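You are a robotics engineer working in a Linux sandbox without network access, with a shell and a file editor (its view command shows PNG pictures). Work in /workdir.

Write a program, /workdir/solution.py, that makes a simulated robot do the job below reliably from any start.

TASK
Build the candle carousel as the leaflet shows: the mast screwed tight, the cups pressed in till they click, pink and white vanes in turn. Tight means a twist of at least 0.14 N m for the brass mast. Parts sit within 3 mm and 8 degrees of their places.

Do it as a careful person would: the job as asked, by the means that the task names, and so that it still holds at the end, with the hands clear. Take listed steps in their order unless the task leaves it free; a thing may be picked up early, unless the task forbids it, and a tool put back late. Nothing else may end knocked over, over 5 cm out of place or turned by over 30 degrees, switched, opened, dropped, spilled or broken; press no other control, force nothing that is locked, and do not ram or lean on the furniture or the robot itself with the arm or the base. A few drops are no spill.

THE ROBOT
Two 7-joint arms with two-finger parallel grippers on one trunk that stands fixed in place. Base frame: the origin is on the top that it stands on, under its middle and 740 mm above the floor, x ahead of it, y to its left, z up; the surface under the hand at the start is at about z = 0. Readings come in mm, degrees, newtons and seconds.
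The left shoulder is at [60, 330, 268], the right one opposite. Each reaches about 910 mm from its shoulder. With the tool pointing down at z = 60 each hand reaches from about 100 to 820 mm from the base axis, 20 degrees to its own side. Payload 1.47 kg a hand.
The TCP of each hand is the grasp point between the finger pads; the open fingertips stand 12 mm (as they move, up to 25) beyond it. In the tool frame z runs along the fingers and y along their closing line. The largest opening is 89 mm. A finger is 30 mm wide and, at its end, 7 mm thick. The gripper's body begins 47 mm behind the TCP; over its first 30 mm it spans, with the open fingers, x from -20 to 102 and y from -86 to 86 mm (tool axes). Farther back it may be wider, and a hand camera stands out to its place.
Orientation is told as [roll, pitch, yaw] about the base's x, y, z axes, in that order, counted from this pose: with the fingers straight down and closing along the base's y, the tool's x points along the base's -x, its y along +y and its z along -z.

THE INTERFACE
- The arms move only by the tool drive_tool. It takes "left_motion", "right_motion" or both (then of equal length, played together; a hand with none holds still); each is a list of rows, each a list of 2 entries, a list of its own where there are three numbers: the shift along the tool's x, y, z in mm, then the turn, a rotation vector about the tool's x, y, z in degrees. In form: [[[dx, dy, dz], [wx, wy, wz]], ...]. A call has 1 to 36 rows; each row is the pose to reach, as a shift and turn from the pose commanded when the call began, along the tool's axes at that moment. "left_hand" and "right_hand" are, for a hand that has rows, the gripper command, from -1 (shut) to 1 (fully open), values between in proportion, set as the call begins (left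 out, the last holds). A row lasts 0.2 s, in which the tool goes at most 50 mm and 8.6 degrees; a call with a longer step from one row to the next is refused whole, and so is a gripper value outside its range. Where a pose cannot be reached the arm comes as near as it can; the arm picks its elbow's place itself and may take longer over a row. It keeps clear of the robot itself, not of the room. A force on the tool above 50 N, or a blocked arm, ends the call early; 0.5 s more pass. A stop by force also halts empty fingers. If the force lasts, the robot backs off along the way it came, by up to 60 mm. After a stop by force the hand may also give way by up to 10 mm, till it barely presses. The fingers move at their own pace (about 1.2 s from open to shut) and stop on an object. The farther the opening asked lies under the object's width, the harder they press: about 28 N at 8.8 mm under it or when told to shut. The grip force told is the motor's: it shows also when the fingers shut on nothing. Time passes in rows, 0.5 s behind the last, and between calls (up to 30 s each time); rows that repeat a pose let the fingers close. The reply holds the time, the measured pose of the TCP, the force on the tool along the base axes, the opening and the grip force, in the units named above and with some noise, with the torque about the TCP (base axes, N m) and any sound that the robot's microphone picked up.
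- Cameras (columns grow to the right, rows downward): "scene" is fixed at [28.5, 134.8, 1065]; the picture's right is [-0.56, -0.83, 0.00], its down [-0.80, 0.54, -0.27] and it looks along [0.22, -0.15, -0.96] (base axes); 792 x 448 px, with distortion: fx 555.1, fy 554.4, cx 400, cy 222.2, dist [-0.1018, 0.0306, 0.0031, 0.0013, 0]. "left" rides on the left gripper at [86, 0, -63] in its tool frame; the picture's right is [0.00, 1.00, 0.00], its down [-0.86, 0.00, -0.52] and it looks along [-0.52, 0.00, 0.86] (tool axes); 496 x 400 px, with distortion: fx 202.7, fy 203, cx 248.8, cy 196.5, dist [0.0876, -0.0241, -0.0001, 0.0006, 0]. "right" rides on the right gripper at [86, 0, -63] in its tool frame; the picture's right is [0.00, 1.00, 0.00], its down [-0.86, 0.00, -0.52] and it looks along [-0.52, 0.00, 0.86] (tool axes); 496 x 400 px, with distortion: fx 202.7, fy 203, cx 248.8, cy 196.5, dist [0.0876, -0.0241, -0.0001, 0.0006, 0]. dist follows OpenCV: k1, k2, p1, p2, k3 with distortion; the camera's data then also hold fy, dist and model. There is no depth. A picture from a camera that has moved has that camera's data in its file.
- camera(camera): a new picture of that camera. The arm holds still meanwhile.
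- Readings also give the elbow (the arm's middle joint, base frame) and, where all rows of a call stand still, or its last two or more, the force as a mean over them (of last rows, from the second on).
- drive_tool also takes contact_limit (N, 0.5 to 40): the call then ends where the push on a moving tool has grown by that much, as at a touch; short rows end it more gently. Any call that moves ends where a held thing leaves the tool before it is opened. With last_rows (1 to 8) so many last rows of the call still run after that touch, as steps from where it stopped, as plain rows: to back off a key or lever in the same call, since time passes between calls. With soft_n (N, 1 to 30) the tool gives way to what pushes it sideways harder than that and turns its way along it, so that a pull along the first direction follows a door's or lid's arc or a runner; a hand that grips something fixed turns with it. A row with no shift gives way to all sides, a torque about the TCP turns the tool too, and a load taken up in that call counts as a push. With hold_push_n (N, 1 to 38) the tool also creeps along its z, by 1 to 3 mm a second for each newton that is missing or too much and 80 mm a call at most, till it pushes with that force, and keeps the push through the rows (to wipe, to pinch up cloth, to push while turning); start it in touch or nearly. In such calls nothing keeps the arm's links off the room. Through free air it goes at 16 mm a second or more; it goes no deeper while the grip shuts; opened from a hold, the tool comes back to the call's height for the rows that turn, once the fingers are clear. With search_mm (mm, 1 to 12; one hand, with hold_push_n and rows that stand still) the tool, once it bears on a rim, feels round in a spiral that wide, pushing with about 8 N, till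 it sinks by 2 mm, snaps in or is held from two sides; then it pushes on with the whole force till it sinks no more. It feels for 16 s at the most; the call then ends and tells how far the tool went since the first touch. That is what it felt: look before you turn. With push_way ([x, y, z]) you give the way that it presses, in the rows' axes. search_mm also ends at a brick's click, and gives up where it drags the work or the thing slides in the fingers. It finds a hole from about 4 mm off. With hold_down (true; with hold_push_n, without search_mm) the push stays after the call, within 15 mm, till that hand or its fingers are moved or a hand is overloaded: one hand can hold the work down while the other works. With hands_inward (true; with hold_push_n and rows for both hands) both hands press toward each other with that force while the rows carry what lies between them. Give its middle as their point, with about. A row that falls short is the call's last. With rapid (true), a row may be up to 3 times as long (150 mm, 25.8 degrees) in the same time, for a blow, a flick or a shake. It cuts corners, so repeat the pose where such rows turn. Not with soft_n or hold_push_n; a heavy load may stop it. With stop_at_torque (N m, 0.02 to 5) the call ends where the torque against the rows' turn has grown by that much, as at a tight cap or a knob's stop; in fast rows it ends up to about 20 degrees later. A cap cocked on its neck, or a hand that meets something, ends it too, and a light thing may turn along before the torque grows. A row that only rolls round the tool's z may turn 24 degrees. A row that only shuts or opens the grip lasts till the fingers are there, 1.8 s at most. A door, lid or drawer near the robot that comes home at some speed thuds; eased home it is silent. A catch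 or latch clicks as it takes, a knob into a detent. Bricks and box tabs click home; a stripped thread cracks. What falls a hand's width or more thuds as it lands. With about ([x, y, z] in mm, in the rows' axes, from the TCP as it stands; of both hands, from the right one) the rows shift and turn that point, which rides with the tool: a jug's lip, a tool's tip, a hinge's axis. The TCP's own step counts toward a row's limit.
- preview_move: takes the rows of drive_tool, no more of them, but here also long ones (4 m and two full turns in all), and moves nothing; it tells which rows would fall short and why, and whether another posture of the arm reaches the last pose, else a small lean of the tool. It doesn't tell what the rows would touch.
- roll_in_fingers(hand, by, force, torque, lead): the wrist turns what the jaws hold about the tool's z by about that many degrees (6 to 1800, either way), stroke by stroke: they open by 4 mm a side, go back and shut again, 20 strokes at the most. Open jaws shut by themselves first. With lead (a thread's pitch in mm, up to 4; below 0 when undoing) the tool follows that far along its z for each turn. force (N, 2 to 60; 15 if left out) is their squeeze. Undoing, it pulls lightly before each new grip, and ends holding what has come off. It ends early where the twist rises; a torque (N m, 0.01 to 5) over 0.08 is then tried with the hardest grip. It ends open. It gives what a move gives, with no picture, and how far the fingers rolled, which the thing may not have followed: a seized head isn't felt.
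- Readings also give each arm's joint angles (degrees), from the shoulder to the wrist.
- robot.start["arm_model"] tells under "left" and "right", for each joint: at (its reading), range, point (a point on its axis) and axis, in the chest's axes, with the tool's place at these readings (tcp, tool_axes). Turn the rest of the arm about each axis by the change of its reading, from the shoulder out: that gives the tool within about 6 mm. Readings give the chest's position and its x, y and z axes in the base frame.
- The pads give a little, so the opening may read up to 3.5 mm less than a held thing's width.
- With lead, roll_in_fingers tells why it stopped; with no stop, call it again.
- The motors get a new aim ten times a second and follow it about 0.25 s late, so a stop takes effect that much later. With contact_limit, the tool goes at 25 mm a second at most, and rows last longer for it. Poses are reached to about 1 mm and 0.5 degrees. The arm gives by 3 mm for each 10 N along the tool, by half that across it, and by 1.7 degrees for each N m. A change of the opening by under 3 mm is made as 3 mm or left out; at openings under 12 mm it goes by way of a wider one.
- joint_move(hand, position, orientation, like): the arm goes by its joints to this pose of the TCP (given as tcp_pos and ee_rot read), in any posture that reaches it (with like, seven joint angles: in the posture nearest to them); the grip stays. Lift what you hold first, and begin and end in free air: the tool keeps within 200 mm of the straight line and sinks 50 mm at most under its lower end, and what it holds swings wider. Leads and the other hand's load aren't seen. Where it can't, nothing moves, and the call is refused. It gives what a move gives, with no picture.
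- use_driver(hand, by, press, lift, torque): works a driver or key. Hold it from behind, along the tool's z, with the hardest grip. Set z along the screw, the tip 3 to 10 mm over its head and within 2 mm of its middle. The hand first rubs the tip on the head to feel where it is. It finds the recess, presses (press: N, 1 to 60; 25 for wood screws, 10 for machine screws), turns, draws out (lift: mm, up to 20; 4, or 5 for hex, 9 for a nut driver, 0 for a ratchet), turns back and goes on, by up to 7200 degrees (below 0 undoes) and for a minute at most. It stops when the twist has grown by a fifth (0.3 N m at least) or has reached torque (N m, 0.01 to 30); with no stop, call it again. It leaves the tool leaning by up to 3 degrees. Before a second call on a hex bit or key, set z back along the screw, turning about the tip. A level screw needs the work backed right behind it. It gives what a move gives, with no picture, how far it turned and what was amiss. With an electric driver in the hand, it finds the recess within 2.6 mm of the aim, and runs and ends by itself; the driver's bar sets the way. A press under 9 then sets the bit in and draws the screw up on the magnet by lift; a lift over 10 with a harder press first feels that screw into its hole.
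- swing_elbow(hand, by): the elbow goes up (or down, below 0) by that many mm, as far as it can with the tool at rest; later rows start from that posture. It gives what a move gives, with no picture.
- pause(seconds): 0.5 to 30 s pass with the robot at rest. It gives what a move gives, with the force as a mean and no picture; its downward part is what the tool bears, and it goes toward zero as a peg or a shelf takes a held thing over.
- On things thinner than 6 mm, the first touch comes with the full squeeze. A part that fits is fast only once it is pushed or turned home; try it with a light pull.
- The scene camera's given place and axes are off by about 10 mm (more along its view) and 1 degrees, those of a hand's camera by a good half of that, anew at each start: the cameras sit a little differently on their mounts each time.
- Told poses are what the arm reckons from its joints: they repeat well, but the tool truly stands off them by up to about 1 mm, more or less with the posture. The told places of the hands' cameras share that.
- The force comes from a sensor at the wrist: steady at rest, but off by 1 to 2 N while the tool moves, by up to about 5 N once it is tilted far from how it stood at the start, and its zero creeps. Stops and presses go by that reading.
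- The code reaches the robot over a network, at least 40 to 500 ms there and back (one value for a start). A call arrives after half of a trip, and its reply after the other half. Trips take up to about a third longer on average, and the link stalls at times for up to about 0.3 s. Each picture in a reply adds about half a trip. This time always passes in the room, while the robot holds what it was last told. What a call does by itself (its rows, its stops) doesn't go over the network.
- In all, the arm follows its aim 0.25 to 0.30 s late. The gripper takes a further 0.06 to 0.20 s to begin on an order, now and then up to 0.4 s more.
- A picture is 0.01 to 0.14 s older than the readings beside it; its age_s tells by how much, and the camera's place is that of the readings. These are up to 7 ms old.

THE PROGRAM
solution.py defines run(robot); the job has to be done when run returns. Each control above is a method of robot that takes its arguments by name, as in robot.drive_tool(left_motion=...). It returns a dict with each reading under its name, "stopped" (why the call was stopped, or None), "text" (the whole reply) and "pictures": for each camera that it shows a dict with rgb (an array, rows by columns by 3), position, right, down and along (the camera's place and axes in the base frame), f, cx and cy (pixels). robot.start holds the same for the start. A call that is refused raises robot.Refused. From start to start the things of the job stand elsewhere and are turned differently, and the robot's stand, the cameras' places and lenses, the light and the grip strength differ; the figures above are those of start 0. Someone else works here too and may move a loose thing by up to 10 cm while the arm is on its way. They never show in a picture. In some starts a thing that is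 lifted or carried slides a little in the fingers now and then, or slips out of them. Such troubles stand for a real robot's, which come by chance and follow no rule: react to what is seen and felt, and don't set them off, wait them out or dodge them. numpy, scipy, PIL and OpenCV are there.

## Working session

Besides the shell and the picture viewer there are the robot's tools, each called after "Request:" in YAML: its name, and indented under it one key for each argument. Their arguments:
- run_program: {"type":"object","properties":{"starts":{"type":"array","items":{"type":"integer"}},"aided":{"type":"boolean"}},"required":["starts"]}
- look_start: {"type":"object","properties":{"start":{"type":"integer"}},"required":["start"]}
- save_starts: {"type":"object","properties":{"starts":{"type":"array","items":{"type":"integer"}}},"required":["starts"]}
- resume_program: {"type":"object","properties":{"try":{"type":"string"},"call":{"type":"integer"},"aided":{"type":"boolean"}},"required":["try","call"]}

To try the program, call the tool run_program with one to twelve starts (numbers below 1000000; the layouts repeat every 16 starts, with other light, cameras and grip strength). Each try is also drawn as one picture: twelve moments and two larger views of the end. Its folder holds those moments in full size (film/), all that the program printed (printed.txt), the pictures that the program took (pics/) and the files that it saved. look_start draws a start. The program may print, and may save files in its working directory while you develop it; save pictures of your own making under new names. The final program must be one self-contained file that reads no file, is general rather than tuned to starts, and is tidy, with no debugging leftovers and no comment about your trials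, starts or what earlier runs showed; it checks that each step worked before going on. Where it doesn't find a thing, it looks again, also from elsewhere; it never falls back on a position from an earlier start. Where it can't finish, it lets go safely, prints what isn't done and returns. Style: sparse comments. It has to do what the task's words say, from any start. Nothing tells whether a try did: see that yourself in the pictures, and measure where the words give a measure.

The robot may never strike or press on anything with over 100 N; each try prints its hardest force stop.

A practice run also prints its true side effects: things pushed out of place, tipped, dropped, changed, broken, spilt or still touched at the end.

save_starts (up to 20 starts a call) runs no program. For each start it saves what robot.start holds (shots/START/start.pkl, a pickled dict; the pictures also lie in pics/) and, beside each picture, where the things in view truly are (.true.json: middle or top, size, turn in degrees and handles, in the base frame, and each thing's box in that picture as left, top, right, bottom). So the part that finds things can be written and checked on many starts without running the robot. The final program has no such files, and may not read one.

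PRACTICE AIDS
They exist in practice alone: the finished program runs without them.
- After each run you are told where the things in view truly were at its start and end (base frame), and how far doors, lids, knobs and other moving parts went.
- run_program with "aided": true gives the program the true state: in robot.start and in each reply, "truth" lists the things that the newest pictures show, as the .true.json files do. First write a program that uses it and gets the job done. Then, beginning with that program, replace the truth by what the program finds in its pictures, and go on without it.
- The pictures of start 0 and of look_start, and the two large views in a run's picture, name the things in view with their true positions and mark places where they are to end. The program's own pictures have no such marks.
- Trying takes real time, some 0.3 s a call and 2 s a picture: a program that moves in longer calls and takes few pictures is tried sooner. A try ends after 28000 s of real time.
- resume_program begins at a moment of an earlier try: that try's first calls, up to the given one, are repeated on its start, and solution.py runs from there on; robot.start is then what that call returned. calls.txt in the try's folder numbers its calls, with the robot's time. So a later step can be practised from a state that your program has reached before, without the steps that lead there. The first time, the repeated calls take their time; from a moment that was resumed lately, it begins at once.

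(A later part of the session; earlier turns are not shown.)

```bash
cd /workdir && cat src/60_plan.py
```

```text
# ---------------------------------------------------------------- grasps

class Grasp:
    """A tool pose in a thing's frame; with a final one the thing can be put in its place."""

    def __init__(self, point, closing, approach, width, cost, final=False, aside=0.0, family=None):
        R = frame(approach, closing)
        self.T = pose(point - R @ [aside, 0, finger_tip(width)], R)
        self.span, self.width, self.cost, self.final, self.family = width, width, cost, final, family or self
        self.opening = max(width + 11, 14)

    def rough(self, width):
        """Marks that the thing may shift as the fingers shut, down to that width."""
        self.width = width
        return self

    def narrowed(self):
        """The same grasp with the fingers less wide open, for tight places."""
        twin = copy.copy(self)
        twin.opening, twin.cost = max(self.span + 6, 13), self.cost + 5
        return twin


# Width, height at which the fingertips cross the axis, lean from the axis, and how far off their middle they cross it.
ROUND_GRIPS = {
    "mast": [(8, 98, 0, 0), (24, 6, 48, -2), (24, 10, 40, 6)],
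    "deck": [(57.4, 5.5, 41, 10), (57.4, 5.5, 50, 11), (57.4, 9, 180, 0)],
    "cup": [(19.4, 14.3, 0, 0), (19.4, 17, 25, 8), (19.4, 18.5, 48, 9), (19.4, 20, 25, -4), (19.4, 21, 36, -9),
            (9.4, 8, 180, 0), (9.4, 4.5, 130, -8)],
    "candle": [(13, 43, 0, 0), (13, 43, 25, 0), (13, 35, 48, -7.5), (13, 28, 132, 7.5)],
    "hub": [(16, 46, 0, 0), (16, 48, 25, 7), (16, 20, 180, 0), (16, 18, 155, -7)],
}


def round_grasps(kind):
    found = []
    for rank, (width, height, lean, aside) in enumerate(ROUND_GRIPS[kind]):
        for side in (1, -1):
            family = None
            for yaw in range(0, 360, 15 if lean < 90 else 30):
                R = rot(EZ, yaw) @ rot(EY, lean)
                cost = 4 * bool(rank) + (lean > 0 and side > 0)
                found.append(Grasp(height * EZ, side * R[:, 1], -R[:, 2], width, cost, lean < 90, -side * aside, family))
                family = found[-1].family
    return found


def lattice(*spans):
    return np.array(list(itertools.product(*(np.arange(a + 0.5, b) if b > a else [a] for a, b in spans))))


def face_grasps(normal, width, face, reaches, cost):
    """Grasps on two faces of a vane that leave the top of its block to the other hand."""
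    keep_out = np.concatenate([SHAPES[VANES[0]].points, box((-16, 16), (-18, 18), (14, 70)).surface(5)])
    found = []
    for way, reach in itertools.product(range(0, 360, 18), reaches):
        R = frame(rot(normal, way) @ np.cross(normal, EX if normal[0] == 0 else EY), normal)
        across, depth, fitting = face @ R[:, 0], face @ R[:, 2], []
        for middle in np.arange(across.min() - 11, across.max() + 11, 1.5):
            under = np.abs(across - middle) < 15
            tips = depth[under].min() + reach - 0.5
            area = (under & (depth < tips)).sum()
            point = R @ [middle, face[0] @ normal, tips]
            grasp = Grasp(point, normal, R[:, 2], width, 0)
            pts = apply(inv(grasp.T), keep_out)
            if area > 28 and all(fingers(gap)[0].distance(pts, 2).min() > 1.2 for gap in (grasp.opening, width + 3)):
                fitting.append((point, area))
        for k in {0, len(fitting) // 2, len(fitting) - 1} if fitting else ():
            point, area = fitting[k]
            found += [Grasp(point, s * normal, R[:, 2], width, cost + 100 / area, family=found[0].family if found else None) for s in (1, -1)]
    return found


@functools.lru_cache(maxsize=None)
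def vane_grasps():
    found = []
    for side, (lean, tips) in itertools.product((1, -1), ((0, 13), (0, 15.5), (-18, 13.5), (18, 14), (0, 17.5), (-30, 15), (30, 16))):
        R = rot(EY, lean)
        cost = abs(lean) / 9 + 2.5 * (side < 0) + max(tips - 15, 0) * 2
        found.append(Grasp(tips * EZ, side * EY, -R[:, 2], 12, cost, True, -side * (1.5 + 0.12 * max(lean, 0))))
    blade = apply(BLADE, lattice((22, 66), (-16, 16), (0, 0)))
    blade = blade[SHAPES[VANES[0]].distance(blade) < -0.5]
    return (found + face_grasps(EX, 12, lattice((0, 0), (-6, 6), (0, 11)), (6, 8, 10), 0)
            + face_grasps(EY, 12, lattice((-6, 6), (0, 0), (0, 11)), (7, 10), 0)
            + face_grasps(EY, 3.6, lattice((-4, 4), (0, 0), (-PEG_LENGTH, 0)), (7, 11), 1.5)
            + face_grasps(BLADE[:3, 2], 2, blade, (9, 16), 1.5))


def cup_pinches():
    """The rim between the very fingertips."""
    turns = [rot(EZ, yaw) @ rot(EY, 64) for yaw in range(0, 360, 6)]
    return [Grasp(CUP_TOP * EZ, R[:, 1], -R[:, 2], 19.4, 10, aside=-2).rough(17) for R in turns]


def vane_pinches():
    """Across the blade or the block; the pads may roll the vane till they meet on its blade."""
    pts, found = SHAPES[VANES[0]].points, []
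    for roll, lean, along in itertools.product(range(0, 360, 15), (0, -20, 20, -40, 40), (-8, 40, 52, 64)):
        closing = rot(EX, roll) @ EY
        R = frame(rot(closing, lean) @ np.cross(closing, EX), closing)
        local = (pts - apply(BLADE, along * EX)) @ R
        local, family = local[np.abs(local[:, 0]) < 15], None
        low, high = local.min(0), local.max(0)
        for short, side in itertools.product((0, 2.5, 5, 9), (1, -1)):
            tips = high[2] - short
            sides = [local[np.abs(local[:, 1] - y) < 2, 2].min() for y in (low[1], high[1])]
            if tips > min(sides) + 1 and tips > max(sides) - 0.3 * (max(sides) - min(sides)):
                point = apply(BLADE, along * EX) + R @ [0, (low[1] + high[1]) / 2, tips]
                cost = 10 + max(max(sides) + 2 - tips, 0)
                found.append(Grasp(point, side * closing, R[:, 2], high[1] - low[1], cost, family=family).rough(2))
                family = found[-1].family
    return found


@functools.lru_cache(maxsize=None)
def pinches(kind):
    """Rough grasps that only serve to carry a thing out of a tight place."""
    return vane_pinches() if kind in VANES else cup_pinches() if kind == "cup" else []


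@functools.lru_cache(maxsize=None)
def grasps(kind):
    return sorted(vane_grasps() if kind in VANES else round_grasps(kind), key=lambda g: g.cost)


# How far a part goes in past the rim, how much of that may be left when it first meets its seat, its play, the push that
# slides it over a chamfer, the push that seats it, and how far the fingers open to leave it.
Fitting = collections.namedtuple("Fitting", "entry left play coax push release")
FITTINGS = {"mast": Fitting(11, 7.4, 1.0, 6, 0, 8), "deck": Fitting(130, 10, 2.0, 5, 3, 10), "cup": Fitting(9.1, 5.4, 0.9, 10, 26, 9),
            "candle": Fitting(13.5, 6.7, 1.3, 6, 6, 9), "hub": Fitting(24, 10, 2.0, 5, 3, 12),
            **dict.fromkeys(VANES, Fitting(13.5, 6.5, 1.8, 4, 2, 4.5))}


class Plan:
    """Ways to get one thing from where it lies into one of these poses."""

    def __init__(self, arms, thing, goals):
        self.arms, self.thing, self.goals = arms, thing, goals
        self.grasps = grasps(thing.kind)
        self.best_put = functools.lru_cache(maxsize=None)(lambda arm, g: self.put(arm, g.T, g.width))
        self.suits = functools.lru_cache(maxsize=None)(self.hands_fit)

    def picks(self, arm, among):
        solids, others, choices = arm.scenery(), arm.scenery([self.thing]), []
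        for grasp in among:
            T = self.thing.T @ grasp.T
            tilt = angle_between(T[:3, 2], -EZ)
            if tilt < 66 and arm.least_slack(others, [shifted(T, h * EZ) for h in (0, 20, 45, 70)], grasp.width) > -1:
                for way in (grasp, grasp.narrowed()):
                    slack = arm.least_slack(solids, [backed(T, d) for d in (0, 14, 32, 60)], way.opening)
                    if slack > -1:
                        choices.append(Choice(way.cost + (tilt / 30) ** 2 + max(5 - slack, 0) * 0.6 + 6 * (slack < 0), T, way))
                    if slack > 0:
                        break
        return list(itertools.islice(arm.reachable(choices, others, lambda T: backed(T, 60), lambda T: shifted(backed(T, 60), 80 * EZ)), 40))

    def put(self, arm, grip, width, need=-0.5):
        """The best way to put the thing in its place when it is held so."""
        fitting, choices = FITTINGS[self.thing.kind], []
        solids = arm.scenery([self.thing])
        waiting = [t for t in arm.room.loose(*VANES) if t is not self.thing and self.thing.kind in VANES]
        for goal in self.goals:
            T = goal @ grip
            way = [T, backed(T, 20), backed(T, 50)] + [shifted(T, h * EZ) for h in np.arange(20, fitting.entry + 45, 25)]
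            slack = arm.least_slack(solids, way, width + fitting.release)
            if slack > need:
                shade = sum(4 * ramp(norm((apply(goal, 45 * EX) - t.centre)[:2]), 130, 50) for t in waiting)
                choices.append(Choice(max(6 - slack, 0) * 0.4 + shade, T, goal=goal))
        return next(arm.reachable(choices, solids, lambda T: backed(T, 60), lambda T: shifted(T, (fitting.entry + 60) * EZ)), None)

    def hands_fit(self, giver, first, second):
        """Whether the other hand can come in for the second grasp, and the giver leave the first."""
        taker = giver.partner
        for out, back in ((0, 0), (0, 25), (25, 0), (0, 60), (60, 0), (0, 110), (110, 0)):
            solids = giver.hand_solids(backed(first.T, out), first.opening if out else first.width)
            pts, need = taker.cloud(round(second.width if out else second.opening))
            if (clearance(solids, apply(backed(second.T, back), pts), 12) < 1.6 * need + 1).any():
                return False
        return True

    def onward(self, arm, grasp, passes=2):
        """The cost of going on from this grasp, and the other hand's grasp if the thing has to be passed."""
        put = grasp.final and self.best_put(arm, grasp.family)
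        if put:
            return put.cost, None
        for final in (True, False)[:passes]:
            usable = arm.partner if final else arm
            if any(self.best_put(usable, g.family) for g in self.grasps if g.final):
                for second in self.grasps:
                    if second.final == final and (not final or self.best_put(usable, second.family)) and self.suits(arm, grasp, second):
                        cost = self.onward(arm.partner, second, 1 - final)[0]
                        if cost < math.inf:
                            return cost + 6 + second.cost, second
        return math.inf, None

    def best_pick(self, shun=()):
        best = Choice(math.inf, None)
        for among in ([g for g in self.grasps if g.cost < 4], [g for g in self.grasps if g.cost >= 4]):
            picks = [c for arm in self.arms for c in self.picks(arm, among)] if best.cost > 9 else []
            for pick in sorted(picks, key=lambda c: c.cost):
                cost = pick.cost + 5 * shun.count((pick.arm, pick.grasp.family))
                exits = (pick.arm.can_leave(T, pick.posture) for T in (backed(pick.tool, 60), shifted(pick.tool, 70 * EZ)))
                if cost + 6 * (not pick.grasp.final) < best.cost - 1 and all(exits):
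                    best = min(best, pick._replace(cost=cost + min(self.onward(pick.arm, pick.grasp)[0], 30)), key=lambda c: c.cost)
        return best if best.arm else None

    def best_pinch(self, shun=()):
        picks = [c for arm in self.arms for c in self.picks(arm, pinches(self.thing.kind))]
        picks.sort(key=lambda c: c.cost + 5 * shun.count((c.arm, c.grasp.family)))
        return next((c for c in picks if c.arm.can_leave(backed(c.tool, 60), c.posture)), None)

    def slides(self, spot):
        """Shifts that take the thing along the table, the one that leaves most room around that spot first."""
        room, others = self.arms[0].room, self.arms[0].obstacles([self.thing], [arm.column for arm in self.arms])
        pts = apply(self.thing.T, self.thing.shape.points) + 2 * EZ
        funnel = spot + np.concatenate([ring(r, z) for r, z in ((14, -5), (28, -5), (40, 15), (60, 70), (100, 110), (35, 190), (75, 190))])
        least = min(room.clearance(others, pts, 5).min(), 1) - 1.5
        shifts = [size * heading(a) for size in (30, 55) for a in range(0, 360, 20)]
        shifts = [d for d in shifts if all(room.clearance(others, pts + s * d, 5).min() > least for s in np.arange(1, 9) / 8)]
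        return sorted(shifts, key=lambda d: ramp(room.clearance(others, funnel + d, 5), 4, 0).sum())

    def best_slide(self, tried=()):
        """Where the shut fingertips touch down, behind the thing or else on it; the goal is their stroke."""
        thing, hand = self.thing, self.arms[0]
        body = apply(thing.T, thing.shape.pieces[0].vertices if thing.kind in VANES else thing.shape.points)
        spot = np.append(body.mean(0)[:2], body[:, 2].max())
        edges = [(0, x) for x in (0, -10, 10)] + [(s * pitch, s * 15) for pitch in (20, 40) for s in (1, -1)]
        poses = [pose(spot, tool_down(yaw, pitch)) @ pose([-x, 0, -finger_tip(0)]) for pitch, x in edges for yaw in range(0, 360, 24)]
        shifts = [d for d in self.slides(spot) if all(angle_between(d, stroke) > 25 for stroke in tried)][:12]
        for behind, shift in itertools.product((True, False), shifts):
            leads = [-back * unit(shift) + (level - spot[2]) * EZ for level in (0, TRAY_TOP) if level < spot[2] - 5
                     for back in (19, 26, 34, 44, 56, 78)] if behind else [0 * EZ]
            strokes = []
            for T in poses:
                free = (d for d in leads if hand.least_slack([thing], [backed(shifted(T, d + 3 * EZ), k) for k in (0, 15)], 0) > behind)
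                strokes += [(shifted(T, d), shift - d * [0.6, 0.6, 0]) for d in itertools.islice(free, 1)]
            choice = self.best_stroke(strokes)
            if choice:
                return choice
        return None

    def best_stroke(self, strokes):
        choices = []
        for arm in self.arms:
            others, found = arm.scenery([self.thing]), []
            for T, stroke in strokes:
                way = [shifted(T, s * stroke + 2.5 * EZ) for s in np.linspace(0, 1, 6)]
                slack = arm.least_slack(others, way + [backed(way[k], d) for k in (0, -1) for d in (25, 60)], 0)
                if slack > 0 and arm.slack(others + [self.thing], shifted(T, -4 * EZ), 0) < -2:
                    found.append(Choice((angle_between(T[:3, 2], -EZ) / 25) ** 2 + norm(stroke) / 15 - 2 * min(slack, 1.4), T, goal=stroke))
            choices += itertools.islice(arm.reachable(found, others, lambda T: backed(T, 80)), 6)
        choices.sort(key=lambda c: c.cost)
        return next((c for c in choices if c.arm.can_leave(backed(c.tool, 60), c.posture)), None)

    def meeting(self, giver, second):
        """Where both hands can meet in the air: the giver's choice, and the taker's at a distance."""
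        taker, ways = giver.partner, (giver.grip[:3, 2], second.T[:3, 2])
        between = frame(ways[0] - ways[1], ways[0] + ways[1] + 0.01 * giver.grip[:3, 0])
        poses = [pose(place, frame(heading(yaw - 90 * giver.side), -EZ) @ rot(EZ, roll) @ between.T)
                 for place in ([430, 0, 400], [370, 70, 440], [370, -70, 440]) for yaw in (0, -30, 30) for roll in (0, -35, 35, -70, 70)]
        found = []
        for arm, grip in ((giver, giver.grip), (taker, second.T)):
            solids = arm.obstacles([self.thing], [])
            choices = [Choice(0, T @ grip, goal=k) for k, T in enumerate(poses)]
            found.append({c.goal: c for c in reversed(list(arm.reachable(choices, solids, lambda T: backed(T, 110))))})
        for k in sorted(found[0].keys() & found[1].keys(), key=lambda k: found[0][k].cost + found[1][k].cost):
            give, take = found[0][k], found[1][k]
            around = giver.obstacles([self.thing], taker.solids(take.tool, second.opening, take.posture))
            if giver.slack(around, give.tool, giver.gap, give.posture) > 0 and taker.slack(taker.obstacles([self.thing], []), take.tool, OPEN) > 10:
                return give, take
        raise Trouble("the hands find no place to meet")
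```

```bash
cd /workdir && cat t60.py; python t60.py 049_start45 241,-80,25 380 570; cat src/35_find.py
```

```text
exec(open('off.py').read())
run=sys.argv[1]; c=np.array(eval(sys.argv[2]),float); lo,hi=int(sys.argv[3]),int(sys.argv[4])
SS,V=load(run,range(lo,hi)); vs=best_views(list(V.values()),c,6); ims=[]
for v in vs:
    ims.append(overlay(v,[],4,(c,55))); print(v.call,v.camera[:3,3].round())
while len(ims)%3: ims.append(ims[0]*0)
cv2.imwrite('v/a.png',np.vstack([np.hstack(ims[i:i+3]) for i in range(0,len(ims),3)]))
569 [329. -39. 181.]
560 [194.   1. 191.]
562 [146. -84. 191.]
440 [240.  16. 191.]
496 [191.   3. 191.]
558 [291.   3. 191.]


# ---------------------------------------------------------------- finding things

FLAT = ("base", "vane tray", "candle tray")
ROUND = ("hub", "mast", "deck", "cup", "candle")
VANES = ("pink vane", "white vane")
SURE = 0.48
STORED = {"mast": (TRAY_TOP, 5), "candle": (2.5, 14)}  # heights in the tray's sockets, and how far a fit may miss them
COUNTS = {"base": 1, "vane tray": 1, "candle tray": 1, "hub": 1, "mast": 1, "deck": 1, "cup": 4, "candle": 4,
          "pink vane": 3, "white vane": 3}
AREA_X, AREA_Y, CELL = (-40, 760), (-680, 940), 4.0
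GRID = np.stack(np.meshgrid(np.arange(*AREA_X, CELL), np.arange(*AREA_Y, CELL), [0.0], indexing="ij"), -1)[:, :, 0]


def disc(radius):
    size = 2 * int(radius / CELL) + 1
    return cv2.getStructuringElement(cv2.MORPH_ELLIPSE, (size, size))


def best_views(views, point, count=5):
    def remoteness(view):
        ray = view.camera[:3, 3] - point
        return norm(ray) + norm(ray[:2])
    return sorted((v for v in views if v.shows(v.project(point), 12)), key=remoteness)[:count]


def overhead(views, colour, z):
    """For each cell of the table, how well the views agree on this colour at height z."""
    pts = GRID + z * EZ
    total, weight = np.zeros(GRID.shape[:2]), np.zeros(GRID.shape[:2])
    for view in views:
        uv = view.project(pts)
        w = view.shows(uv) * ramp(unit(view.camera[:3, 3] - pts)[..., 2], 0.5, 0.75)
        total += w * sample(view.score(colour), uv) / 255
        weight += w
    return (total / np.maximum(weight, 1.3)).astype(np.float32)


def candidates(kind, views):
    """Places where a thing of this kind may lie, the likeliest first."""
    colour = SHAPES[kind].pieces[0].colour
    levels, blur = {"base": ((20,), 35), "hub": ((20, 45), 18), "deck": ((10, 24), 12), "candle": ((7, 20, 40), 3),
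                    "mast": ((12, 35), 5)}.get(kind, ((10,), 50) if kind in FLAT else ((8, 18, 30, 42), 5))
    maps = []
    for z in levels:
        seen = overhead(views, colour, z)
        if colour == "white":
            seen -= cv2.morphologyEx(cv2.morphologyEx(seen, cv2.MORPH_CLOSE, disc(8)), cv2.MORPH_OPEN, disc(22))
        maps.append(cv2.GaussianBlur(seen, (0, 0), blur / CELL))
    best, level = np.max(maps, 0), np.argmax(maps, 0)
    peaks = np.argwhere((best >= cv2.dilate(best, disc(max(18, 1.5 * blur)))) & (best > 0.22))
    peaks = sorted(map(tuple, peaks), key=lambda ij: -best[ij])
    return [GRID[ij] + levels[level[ij]] * EZ for ij in peaks]


def colour_field(views, colour, grid, others):
    """How far each grid point lies outside this colour, in mm, as a mean over the views."""
    total, weight = np.zeros(grid.shape[:3], np.float32), np.zeros(grid.shape[:3], np.float32)
    for view in views:
        taken = np.zeros_like(view.blind)
        for other in others:
            taken |= view.draw(other.shape.pieces, other.T)
        gaps = cv2.distanceTransform(((view.score(colour) < 110) | (taken > 0)).astype(np.uint8), cv2.DIST_L2, 3)
        gaps[taken > 0] = np.minimum(gaps[taken > 0], 3)
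        flat, depth = view.flatten(grid.reshape(len(grid), -1, 3))
        uv = view.pixels(flat)
        shown = view.shows(uv).reshape(weight.shape)
        total += shown * np.minimum(sample(gaps, uv) * depth / view.focal[0], 40).reshape(weight.shape)
        weight += shown
    return (total + 1.0) / (weight + 0.1)


def guesses(shape, views, near, others, upright):
    """Poses at which the shape lies inside its colours in all views, the best first."""
    turns = np.array([rot(EZ, a) for a in np.linspace(0, shape.period, 48, endpoint=False)])
    if not upright:
        turns = np.concatenate([turns, Rotation.random(700 if shape.period == 360 else 200, random_state=1).as_matrix()])
    places = near + np.random.default_rng(1).normal(size=(len(turns), 3)) * shape.radius * 0.2 * [1, 1, 0.3]
    if upright:
        places[:, 2] = shape.centre[2] + (0 if shape.flat else 6)
    cell = shape.radius / 26 + 0.6
    half = np.array([1.6, 1.6, 0.2 if shape.flat else 1.15]) * shape.radius + 12
    corner = np.append((near - half)[:2], max(near[2] - half[2], -4))
    axes = [np.arange(a, b, cell, dtype=np.float32) for a, b in zip(corner, near + half + EZ * shape.centre[2])]
    grid = np.stack(np.meshgrid(*axes, indexing="ij"), -1)
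    fields = [colour_field(views, c, grid, others) for c in shape.colours]
    table = np.stack([np.stack([f] + list(np.gradient(f, cell)), -1) for f in fields])
    pts = np.concatenate([shape.probes[c] for c in shape.colours]) - shape.centre
    which = np.repeat(np.arange(len(fields)), len(pts) // len(fields))
    damping = np.diag([0.6, 0.6, 1e6 if shape.flat else 0.6] + [1e6 if upright else 0.3] * 2 + [0.3])
    for step in range(15):
        arms = pts @ turns.transpose(0, 2, 1)
        index = np.clip(np.round((arms + places[:, None] - corner) / cell).astype(int), 0, np.array(grid.shape[:3]) - 1)
        found = table[which, index[..., 0], index[..., 1], index[..., 2]]
        sunk = np.maximum(-1 - arms[..., 2] - places[:, None, 2], 0)
        miss, slope = found[..., 0] + sunk, found[..., 1:] - (sunk > 0)[..., None] * EZ
        if step < 14:
            J = np.concatenate([slope, np.cross(arms, slope) / shape.radius], 2)
            weighted = (J / (1 + miss[..., None] / (3 * cell))).transpose(0, 2, 1)
            move = -np.linalg.solve(weighted @ J + damping, weighted @ miss[..., None])[..., 0]
            places = places + move[:, :3]
            turns = Rotation.from_rotvec(move[:, 3:] / shape.radius).as_matrix() @ turns
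    poses, astray = [], np.linalg.norm((arms + places[:, None] - near)[..., :2], axis=2).min(1) / shape.radius
    for i in np.argsort(np.log1p(miss / cell).mean(1) + 3 * np.maximum(astray - 0.35, 0))[:120]:
        T = pose(places[i], turns[i]) @ pose(-shape.centre)
        if len(poses) < (10 if shape.period == 360 and not shape.flat else 4) and not any(same_pose(shape, T, p) for p in poses):
            poses.append(T)
    return poses


def same_pose(shape, A, B):
    turn = apart(A, B)[1] if shape.period == 360 else angle_between(A[:3, 2], B[:3, 2])
    if 0 < shape.period < 360:
        turn += 2 * abs(wrap(bearing(A[:3, 0]) - bearing(B[:3, 0]), shape.period))
    return norm(apply(A, shape.centre) - apply(B, shape.centre)) < 0.25 * shape.radius and turn < 24


def misfit(thing, views):
    """The share of the thing's surface points that do not show their colour."""
    wrong = [[True]]
    for view in views:
        for colour, pts in thing.shape.probes.items():
            uv = view.project(apply(thing.T, pts))
            wrong.append(sample(view.near(colour), uv[None])[0][view.shows(uv)] < 110)
    return np.concatenate(wrong).mean()


def evidence(thing, views, others):
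    """Above 0 where the views show the thing's colours at its place, below 0 where they show others."""
    votes = [np.zeros(20)]
    for view in (v.behind(others, thing) for v in views):
        for colour, pts in thing.shape.probes.items():
            uv = view.project(apply(thing.T, pts))
            votes.append(np.sign(sample(view.near(colour), uv[None])[0][view.shows(uv)] - 110.0))
    return np.concatenate(votes).mean()


def settle(thing, views, others=(), reaches=(4, 2.5, 2), loose=FREE):
    """Fits a thing whose pose is nearly known; a round thing that nearly stands is taken to stand."""
    views = [v.behind(others, thing) for v in views]
    fit([thing], views, STANDING if thing.shape.flat else loose, reaches=reaches)
    if loose is FREE and thing.kind in ROUND and thing.T[2, 2] > 0.97:
        stood = Thing(thing.kind, pose(thing.centre, rot(EZ, bearing(thing.T[:3, 0]))) @ pose(-thing.shape.centre))
        fit([stood], views, UPRIGHT, reaches=(3, 2))
        if stood.quality > 0.88 * thing.quality:
            thing.T, thing.quality = stood.T.copy(), stood.quality
            level, within = STORED.get(thing.kind, (0, 0))
            if abs(stood.T[2, 3] - level) < within:
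                stood.T[2, 3] = level
                fit([stood], views, STANDING, reaches=(5, 3, 2))
                if stood.quality > 0.86 * thing.quality:
                    thing.T, thing.quality = stood.T, max(stood.quality, thing.quality)


def seek(kind, views, near, others):
    """The best pose of such a thing near that place."""
    shape, best = SHAPES[kind], None
    others = [t for t in others if norm(t.centre - near) < 170 and (not t.shape.flat or (t.kind, kind) == ("base", "hub"))]
    for upright in (True, False):
        tries = [Thing(kind, T) for T in guesses(shape, views, near, others, upright)]
        for thing in tries:
            loose = STANDING if shape.flat else UPRIGHT if upright else FREE
            fit([thing], views, loose, reaches=(12, 8, 5, 3) if shape.flat else (6, 3))
        tries = sorted(tries, key=lambda t: -t.quality)[:4]
        for thing in tries:
            settle(thing, views, others)
        top = max(tries, key=lambda t: t.quality)
        if shape.flat:
            return min((t for t in tries if t.quality >= 0.85 * top.quality), key=lambda t: misfit(t, views))
        if upright and kind in VANES and (top.quality < 0.6 or top.T[2, 2] < 0.98 or abs(top.T[2, 3] - RAIL_TOP) > 4):
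            continue
        if best is None or top.quality > best.quality + 0.15:
            best = top
        if best.quality > 0.6:
            break
    return best


def find(kind, views, known, count, around=None, within=0):
    """Things of this kind that are not yet known, the surest first."""
    found = []
    places = [p for p in candidates(kind, views) if around is None or norm((p - around)[:2]) < within]
    places = places[:30 if kind in VANES else 10]
    while places and sum(t.quality > 0.66 and not any(t.clashes(u) for u in found[:k]) for k, t in enumerate(found)) < count:
        place, sure = places.pop(0), known + [t for t in found if t.quality > SURE]
        close = best_views(views, place)
        if len(close) > 1 and not any(t.kind == kind and t.covers(place) for t in sure):
            thing = seek(kind, close, place, sure)
            thing.quality *= min(1, 1.25 - misfit(thing, close))
            found.append(thing)
            if thing.quality > SURE and not thing.covers(place) and not any(thing.clashes(t) for t in sure):
                places.insert(0, place)
    kept = []
    for thing in sorted(found, key=lambda t: -t.quality):
        if thing.quality > 0.25 and not any(thing.clashes(t) for t in known + kept):
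            kept.append(thing)
    return kept
```

```bash
cd /workdir && cat src/30_vision.py
```

```text
# ---------------------------------------------------------------- seeing

def ramp(x, start, end):
    return np.clip((x - start) / (end - start), 0, 1)


def band(x, low, high, soft):
    return np.minimum(ramp(x, low - soft, low + soft), ramp(x, high + soft, high - soft))


def colour_score(name, a, b, light):
    """0..1 from log(R/G), log(B/G) and log(G), all taken against the green mat."""
    grain = b + 1.7 * (a - 0.4) - 0.2 * (light + 0.3)
    terms = {
        "mat": lambda: (band(0.83 * a + 0.55 * b, -0.13, 0.085, 0.03), band(0.83 * b - 0.55 * a, -0.08, 0.08, 0.03)),
        "white": lambda: (band(0.83 * a + 0.55 * b, 0.095, 0.32, 0.03), band(0.83 * b - 0.55 * a, -0.085, 0.08, 0.03),
                          ramp(light, -0.85, -0.6)),
        "pale": lambda: (band(a, 0.07, 0.31, 0.03), band(b, -0.03, 0.26, 0.03), ramp(light, -0.95, -0.7)),
        "pink": lambda: (band(a, 0.36, 1.1, 0.08), ramp(b - 0.12 * a, 0.06, 0.14), ramp(light, -1.5, -1.2)),
        "red": lambda: (ramp(a, 0.7, 0.95), band(b, -0.35, 0.22, 0.06)),
        "brass": lambda: (band(a, 0.17, 1.0, 0.06), ramp(b, -0.42, -0.62)),
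        "gilt": lambda: (band(a, 0.17, 1.0, 0.06), ramp(b, -0.1, -0.22)),
        "wood": lambda: (band(a, 0.23, 0.75, 0.06), ramp(grain, -0.06, -0.14), band(b, -0.58, -0.05, 0.04)),
        "walnut": lambda: (band(a, 0.29, 0.68, 0.06), ramp(grain, -0.15, -0.07), ramp(b, 0.15, 0.07), ramp(light, 0.25, 0.1)),
        "green": lambda: (ramp(a, -0.08, -0.17), ramp(b, -0.06, -0.15)),
        "black": lambda: (ramp(light, -0.55, -0.8), band(a, 0.0, 0.33, 0.04), band(b, -0.04, 0.35, 0.04)),
    }
    return functools.reduce(np.minimum, terms[name]()).astype(np.float32)


def sample(image, uv):
    uv = np.asarray(uv, np.float32)
    return cv2.remap(image, uv[..., 0], uv[..., 1], cv2.INTER_LINEAR, borderMode=cv2.BORDER_REPLICATE)


class Eye:
    """What is learnt about one camera: its mounting error and its colour cast."""

    def __init__(self):
        self.fix = np.eye(4)
        self.cast = np.array([-0.2, -0.18, 4.9])


class View:
    def __init__(self, picture, eye, tool=None, gap=None):
        axes = np.column_stack([picture["right"], picture["down"], picture["along"]])
        self.told = pose(picture["position"], Rotation.from_matrix(axes).as_matrix())
        self.eye, self.tool, self.gap = eye, tool, gap
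        self.rgb = np.asarray(picture["rgb"], np.uint8)
        self.size = np.array(self.rgb.shape[1::-1])
        self.focal = np.array([picture["f"], picture.get("fy", picture["f"])], float)
        self.middle = np.array([picture["cx"], picture["cy"]], float)
        self.dist = np.array(picture.get("dist", np.zeros(5)), float)
        self.scores = {}
        tones = self.tones()[::3, ::3].reshape(-1, 3)
        cast = eye.cast
        for width in (0.11, 0.07, 0.05):
            mat = (np.abs(tones[:, :2] - cast[:2]) < width).all(1) & (tones[:, 2] > 4)
            if mat.mean() < 0.08:
                break
            cast = np.median(tones[mat], axis=0)
        self.cast = eye.cast = cast
        self.blind = self.own_hand()

    @property
    def camera(self):
        return self.told @ self.eye.fix

    def tones(self):
        log = np.log(cv2.GaussianBlur(self.rgb.astype(np.float32), (0, 0), 0.7) + 4)
        log[..., 0] -= log[..., 1]
        log[..., 2] -= log[..., 1]
        return log[..., [0, 2, 1]]

    def score(self, name):
        """The colour's score for each pixel, 0 to 255."""
        if name not in self.scores:
            a, b, light = np.moveaxis(self.tones() - self.cast.astype(np.float32), 2, 0)
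            self.scores[name] = (255 * colour_score(name, a, b, light)).astype(np.uint8)
        return self.scores[name]

    def near(self, name):
        """The best score within two pixels."""
        if (name,) not in self.scores:
            self.scores[name,] = cv2.dilate(self.score(name), np.ones((5, 5)))
        return self.scores[name,]

    def own_hand(self):
        blind = np.zeros(self.rgb.shape[:2], np.uint8)
        if self.tool is not None:
            pads, links = fingers(round(self.gap))
            zone = cv2.dilate(self.draw(pads.pieces + links.pieces, self.tool), np.ones((31, 31), np.uint8))
            dark = cv2.morphologyEx((self.score("black") > 110).astype(np.uint8), cv2.MORPH_OPEN, np.ones((3, 3), np.uint8))
            blind = cv2.morphologyEx(dark & zone, cv2.MORPH_CLOSE, np.ones((5, 5), np.uint8))
            blind |= cv2.erode(self.draw(links.pieces, self.tool), np.ones((21, 21), np.uint8))
            blind |= self.draw([box((-19, 30), (-52, 52), (-60, -44))], self.tool)
        return cv2.dilate(blind, np.ones((3, 3), np.uint8))

    def behind(self, things, thing):
        """This view, blind where the other things stand before that one."""
        eye, view = self.camera[:3, 3], copy.copy(self)
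        ray = thing.centre - eye
        for other in things:
            aside = norm(np.cross(other.centre - eye, unit(ray)))
            nearer = thing.shape.flat or norm(other.centre - eye) < norm(ray) or other.host is thing and other.kind in VANES
            if nearer and other is not thing and not other.shape.flat and aside < other.shape.radius + thing.shape.radius:
                view.blind = view.blind | self.draw(other.shape.pieces, other.T)
        return view

    def pixels(self, flat):
        k1, k2, p1, p2, k3 = self.dist
        x, y = np.clip(flat[..., 0], -5, 5), np.clip(flat[..., 1], -5, 5)
        r = np.minimum(x * x + y * y, 2.6)
        grow = 1 + r * (k1 + r * (k2 + r * k3))
        bent = [x * grow + 2 * p1 * x * y + p2 * (r + 2 * x * x), y * grow + p1 * (r + 2 * y * y) + 2 * p2 * x * y]
        return np.stack(bent, -1) * self.focal + self.middle

    def flatten(self, pts):
        local = apply(inv(self.camera), pts)
        return local[..., :2] / np.maximum(local[..., 2:], 1), local[..., 2]

    def project(self, pts):
        return self.pixels(self.flatten(pts)[0])

    def shows(self, uv, border=3):
        inside = ((uv > border) & (uv < self.size - 1 - border)).all(-1)
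        col, row = np.moveaxis(np.clip(uv + 0.5, 0, self.size - 1).astype(int), -1, 0)
        return inside & (self.blind[row, col] == 0)

    def on_plane(self, uv, z):
        K = np.array([[self.focal[0], 0, self.middle[0]], [0, self.focal[1], self.middle[1]], [0, 0, 1]])
        flat = cv2.undistortPoints(np.asarray(uv, float).reshape(-1, 1, 2), K, self.dist)[:, 0]
        rays = np.column_stack([flat, np.ones(len(flat))]) @ self.camera[:3, :3].T
        origin = self.camera[:3, 3]
        return origin + rays * ((z - origin[2]) / np.minimum(rays[:, 2:], -0.05))

    def draw(self, pieces, T):
        mask = np.zeros(self.rgb.shape[:2], np.uint8)
        steps = np.linspace(0, 1, 6)[:, None, None]
        for piece in pieces:
            flat, depth = self.flatten(apply(T, piece.vertices))
            if depth.max() > 5:
                hull = cv2.convexHull(flat.astype(np.float32))[:, 0]
                edge = (hull + steps * (np.roll(hull, -1, 0) - hull)).transpose(1, 0, 2).reshape(-1, 2)
                cv2.fillPoly(mask, [np.round(self.pixels(edge) * 8).astype(np.int32)], 1, shift=3)
        return mask


def outline(view, shape, T):
    """Points of the shape's silhouette and marks, with outward picture normals and colours."""
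    loops = []
    facing = np.dot(T[:3, 2], unit(view.camera[:3, 3] - T[:3, 3])) > 0.45
    for vertices, colour in [(p.vertices, p.colour) for p in shape.pieces] + [(m, "mark") for m in shape.marks if facing]:
        flat, depth = view.flatten(apply(T, vertices))
        if depth.min() > 10:
            order = cv2.convexHull(flat.astype(np.float32), returnPoints=False)[:, 0]
            corners = flat[order] * view.focal[0]
            sides = np.roll(corners, -1, 0) - corners
            loops.append((vertices[order], depth[order], corners, sides, unit(sides[:, ::-1] * [1, -1]), colour))
    found = [(np.zeros((0, 3)), np.zeros((0, 2)), np.zeros(0, "U8"))]
    for loop in loops:
        vertices, depth, corners, sides, normals, colour = loop
        if colour is None:
            continue
        run = np.concatenate([[0], np.cumsum(np.linalg.norm(sides, axis=1))])
        at = np.arange(0.9, run[-1], max(2.0, run[-1] / 260))
        i = np.searchsorted(run, at) - 1
        j, s = (i + 1) % len(corners), (at - run[i]) / (run[i + 1] - run[i])
        spots = corners[i] + s[:, None] * sides[i] + 1.2 * normals[i]
        free = np.ones(len(at), bool)
        for other in loops:
            if other is not loop and other[5] != "mark":
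                above = other[0][:, 2].min() >= vertices[:, 2].max() - 0.01
                if above or colour != "mark":
                    free &= (spots @ other[4].T - (other[2] * other[4]).sum(1)).max(1) > 0
        s = s * depth[i] / (s * depth[i] + (1 - s) * depth[j])
        pts = vertices[i] + s[:, None] * (vertices[j] - vertices[i])
        found.append((pts[free], normals[i][free], np.full(free.sum(), colour, "U8")))
    return [np.concatenate(part) for part in zip(*found)]


def find_edges(view, shape, T, reach):
    """Model points, normals, the pixels where their edges are seen and their weights, and how many were looked for."""
    pts, normals, colours = outline(view, shape, T)
    uv = view.project(apply(T, pts))
    seen = view.shows(uv - 2 * normals) & view.shows(uv + 2.5 * normals)
    pts, normals, colours, uv = pts[seen], normals[seen], colours[seen], uv[seen]
    if not len(pts):
        return pts, normals, uv, np.zeros(0), 0
    steps = np.arange(-reach - 2, reach + 2.1, 0.5)
    lines = uv[:, None] + steps[:, None] * normals[:, None]
    rgb = sample(view.rgb, lines).astype(np.float32)
    inside = np.zeros(lines.shape[:2], np.float32)
    for colour in set(colours):
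        rows = colours == colour
        if colour == "mark":
            inside[rows] = -2.2 * np.log(rgb[rows, :, 0] + 10)
        else:
            inside[rows] = sample(view.score(colour), lines[rows]) / 255
    drop = (inside[:, 1:-7] + inside[:, 2:-6] - inside[:, 6:-2] - inside[:, 7:-1]) / 2
    change = np.linalg.norm(rgb[:, 3:-5] - rgb[:, 5:-3], axis=2)
    if "pale" in colours:  # it may stand before something white
        drop = np.maximum(drop, 0.8 * inside[:, 2:-6] * ramp(change / (rgb[:, 2:-6, 1] + 20), 0.015, 0.07))
    merit = np.minimum(drop, 1) * np.sqrt(change + 2) * (1 - 0.4 * (steps[4:-4] / reach) ** 2)
    best, rows = merit.argmax(1), np.arange(len(pts))
    window = rgb[rows[:, None], best[:, None] + np.arange(9)]
    axis = window[:, :2].mean(1) - window[:, -2:].mean(1)
    slope = np.maximum(((window[:, :-1] - window[:, 1:]) * axis[:, None]).sum(2), 0) ** 2
    offset = steps[4:-4][best] + slope @ np.arange(-1.75, 2, 0.5) / (slope.sum(1) + 1e-6)
    hit = uv + offset[:, None] * normals
    good = (drop[rows, best] > 0.35) & view.shows(hit + 2 * normals)
    return pts[good], normals[good], hit[good], np.where(colours[good] == "mark", 4.0, 1.0), len(pts)


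def pad_edges(view, reach):
    """The edges of the hand's own open fingers."""
    bare = copy.copy(view)
    bare.blind = np.zeros_like(view.blind)
    pts, normals, hit, trust, count = find_edges(bare, SHAPES["pads"], view.tool, reach)
    free = pts[:, 2] > np.where(pts[:, 0] > 0, -2, -19)
    return pts[free], normals[free], hit[free], trust[free], count


class Thing(Solid):
    def __init__(self, kind, T):
        super().__init__(SHAPES[kind], T)
        self.kind, self.quality, self.host, self.seat = kind, 0.0, None, None

    def in_hand(self, shift=(0, 0, 0)):
        """A copy to be fitted to close views of the load."""
        return Thing("held " * (self.kind == "white vane") + self.kind, shifted(self.T, shift))

    def covers(self, point):
        return self.distance(point[None])[0] < 6

    def clashes(self, other):
        """Whether both are readings of one and the same thing."""
        if self.shape.flat != other.shape.flat:
            return False
        return (other.distance(apply(self.T, self.shape.points)) < 2).mean() > 0.2


FIXED = 1e-4
FREE = (30, 30, 30, 25, 25, 25)
UPRIGHT = (30, 30, 30, FIXED, FIXED, 25)
STANDING = (30, 30, FIXED, FIXED, FIXED, 25)
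HANGING = (30, 30, FIXED, 0.5, 0.5, 25)


def fit(things, views, loose=FREE, axes=np.eye(3), reaches=(7, 4, 2.5, 2), eyes=()):
    """Moves the things, and the mounts of these eyes, till their outlines lie on the edges seen.

    loose tells how far each may move along and about the given axes (mm and degrees).
    """
    count = 6 * (len(things) + len(eyes))
    stiffness = np.concatenate([np.resize(loose, 6 * len(things)), np.tile([6, 6, 12, 0.7, 0.7, 0.7], len(eyes))]) ** -2.0
    moved = np.zeros(count)
    for reach in reaches:
        edges = [(k, v, find_edges(v, t.shape, t.T, reach)) for k, t in enumerate(things) for v in views]
        edges += [(None, v, pad_edges(v, reach)) for v in views if v.eye in eyes and v.gap > 88]
        for _ in range(3):
            H, g = np.diag(stiffness), stiffness * moved
            for k, view, (pts, normals, hit, trust, _) in edges:
                if not len(pts):
                    continue
                world, camera = apply(view.tool if k is None else things[k].T, pts), view.camera
                flat, depth = view.flatten(world)
                miss = ((view.pixels(flat) - hit) * normals).sum(1)
                pull = np.column_stack([normals, -(normals * flat).sum(1)]) * (view.focal[0] / depth)[:, None]
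                J = np.zeros((len(pts), count))
                if k is not None:
                    outer, up = pull @ camera[:3, :3].T, things[k].T[:3, 2]
                    spin = np.radians(np.cross(world - things[k].centre, outer))
                    if things[k].shape.period <= 90:  # only its marks tell how a round thing is turned
                        spin -= np.outer((spin @ up) * ((trust == 1) | (things[k].shape.period == 0)), up)
                    J[:, 6 * k:6 * k + 6] = np.hstack([outer @ axes, spin @ axes])
                if view.eye in eyes:
                    e = 6 * (len(things) + eyes.index(view.eye))
                    J[:, e:e + 6] = -np.hstack([pull, np.radians(np.cross(apply(inv(camera), world), pull))])
                weight = trust / (1 + (miss / (0.25 * reach)) ** 2)
                H += J.T @ (J * weight[:, None])
                g += J.T @ (miss * weight)
            step = -np.linalg.solve(H, g)
            moved += step
            for k, thing in enumerate(things):
                d = step[6 * k:6 * k + 6]
                thing.T = pose(thing.centre) @ nudge(np.concatenate([axes @ d[:3], axes @ d[3:]])) @ pose(-thing.centre) @ thing.T
            for k, eye in enumerate(eyes, len(things)):
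                eye.fix = eye.fix @ nudge(step[6 * k:6 * k + 6])
    for thing in things:
        thing.quality = support(thing, views)


def support(thing, views, slack=1.0):
    """The share of the outline that lies on an edge of the right colour."""
    hits, total = 0.0, 12.0
    for view in views:
        pts, normals, hit, _, count = find_edges(view, thing.shape, thing.T, 2.5)
        miss = ((view.project(apply(thing.T, pts)) - hit) * normals).sum(1)
        hits, total = hits + np.exp(-0.5 * (miss / slack) ** 2).sum(), total + count
    return hits / total
```

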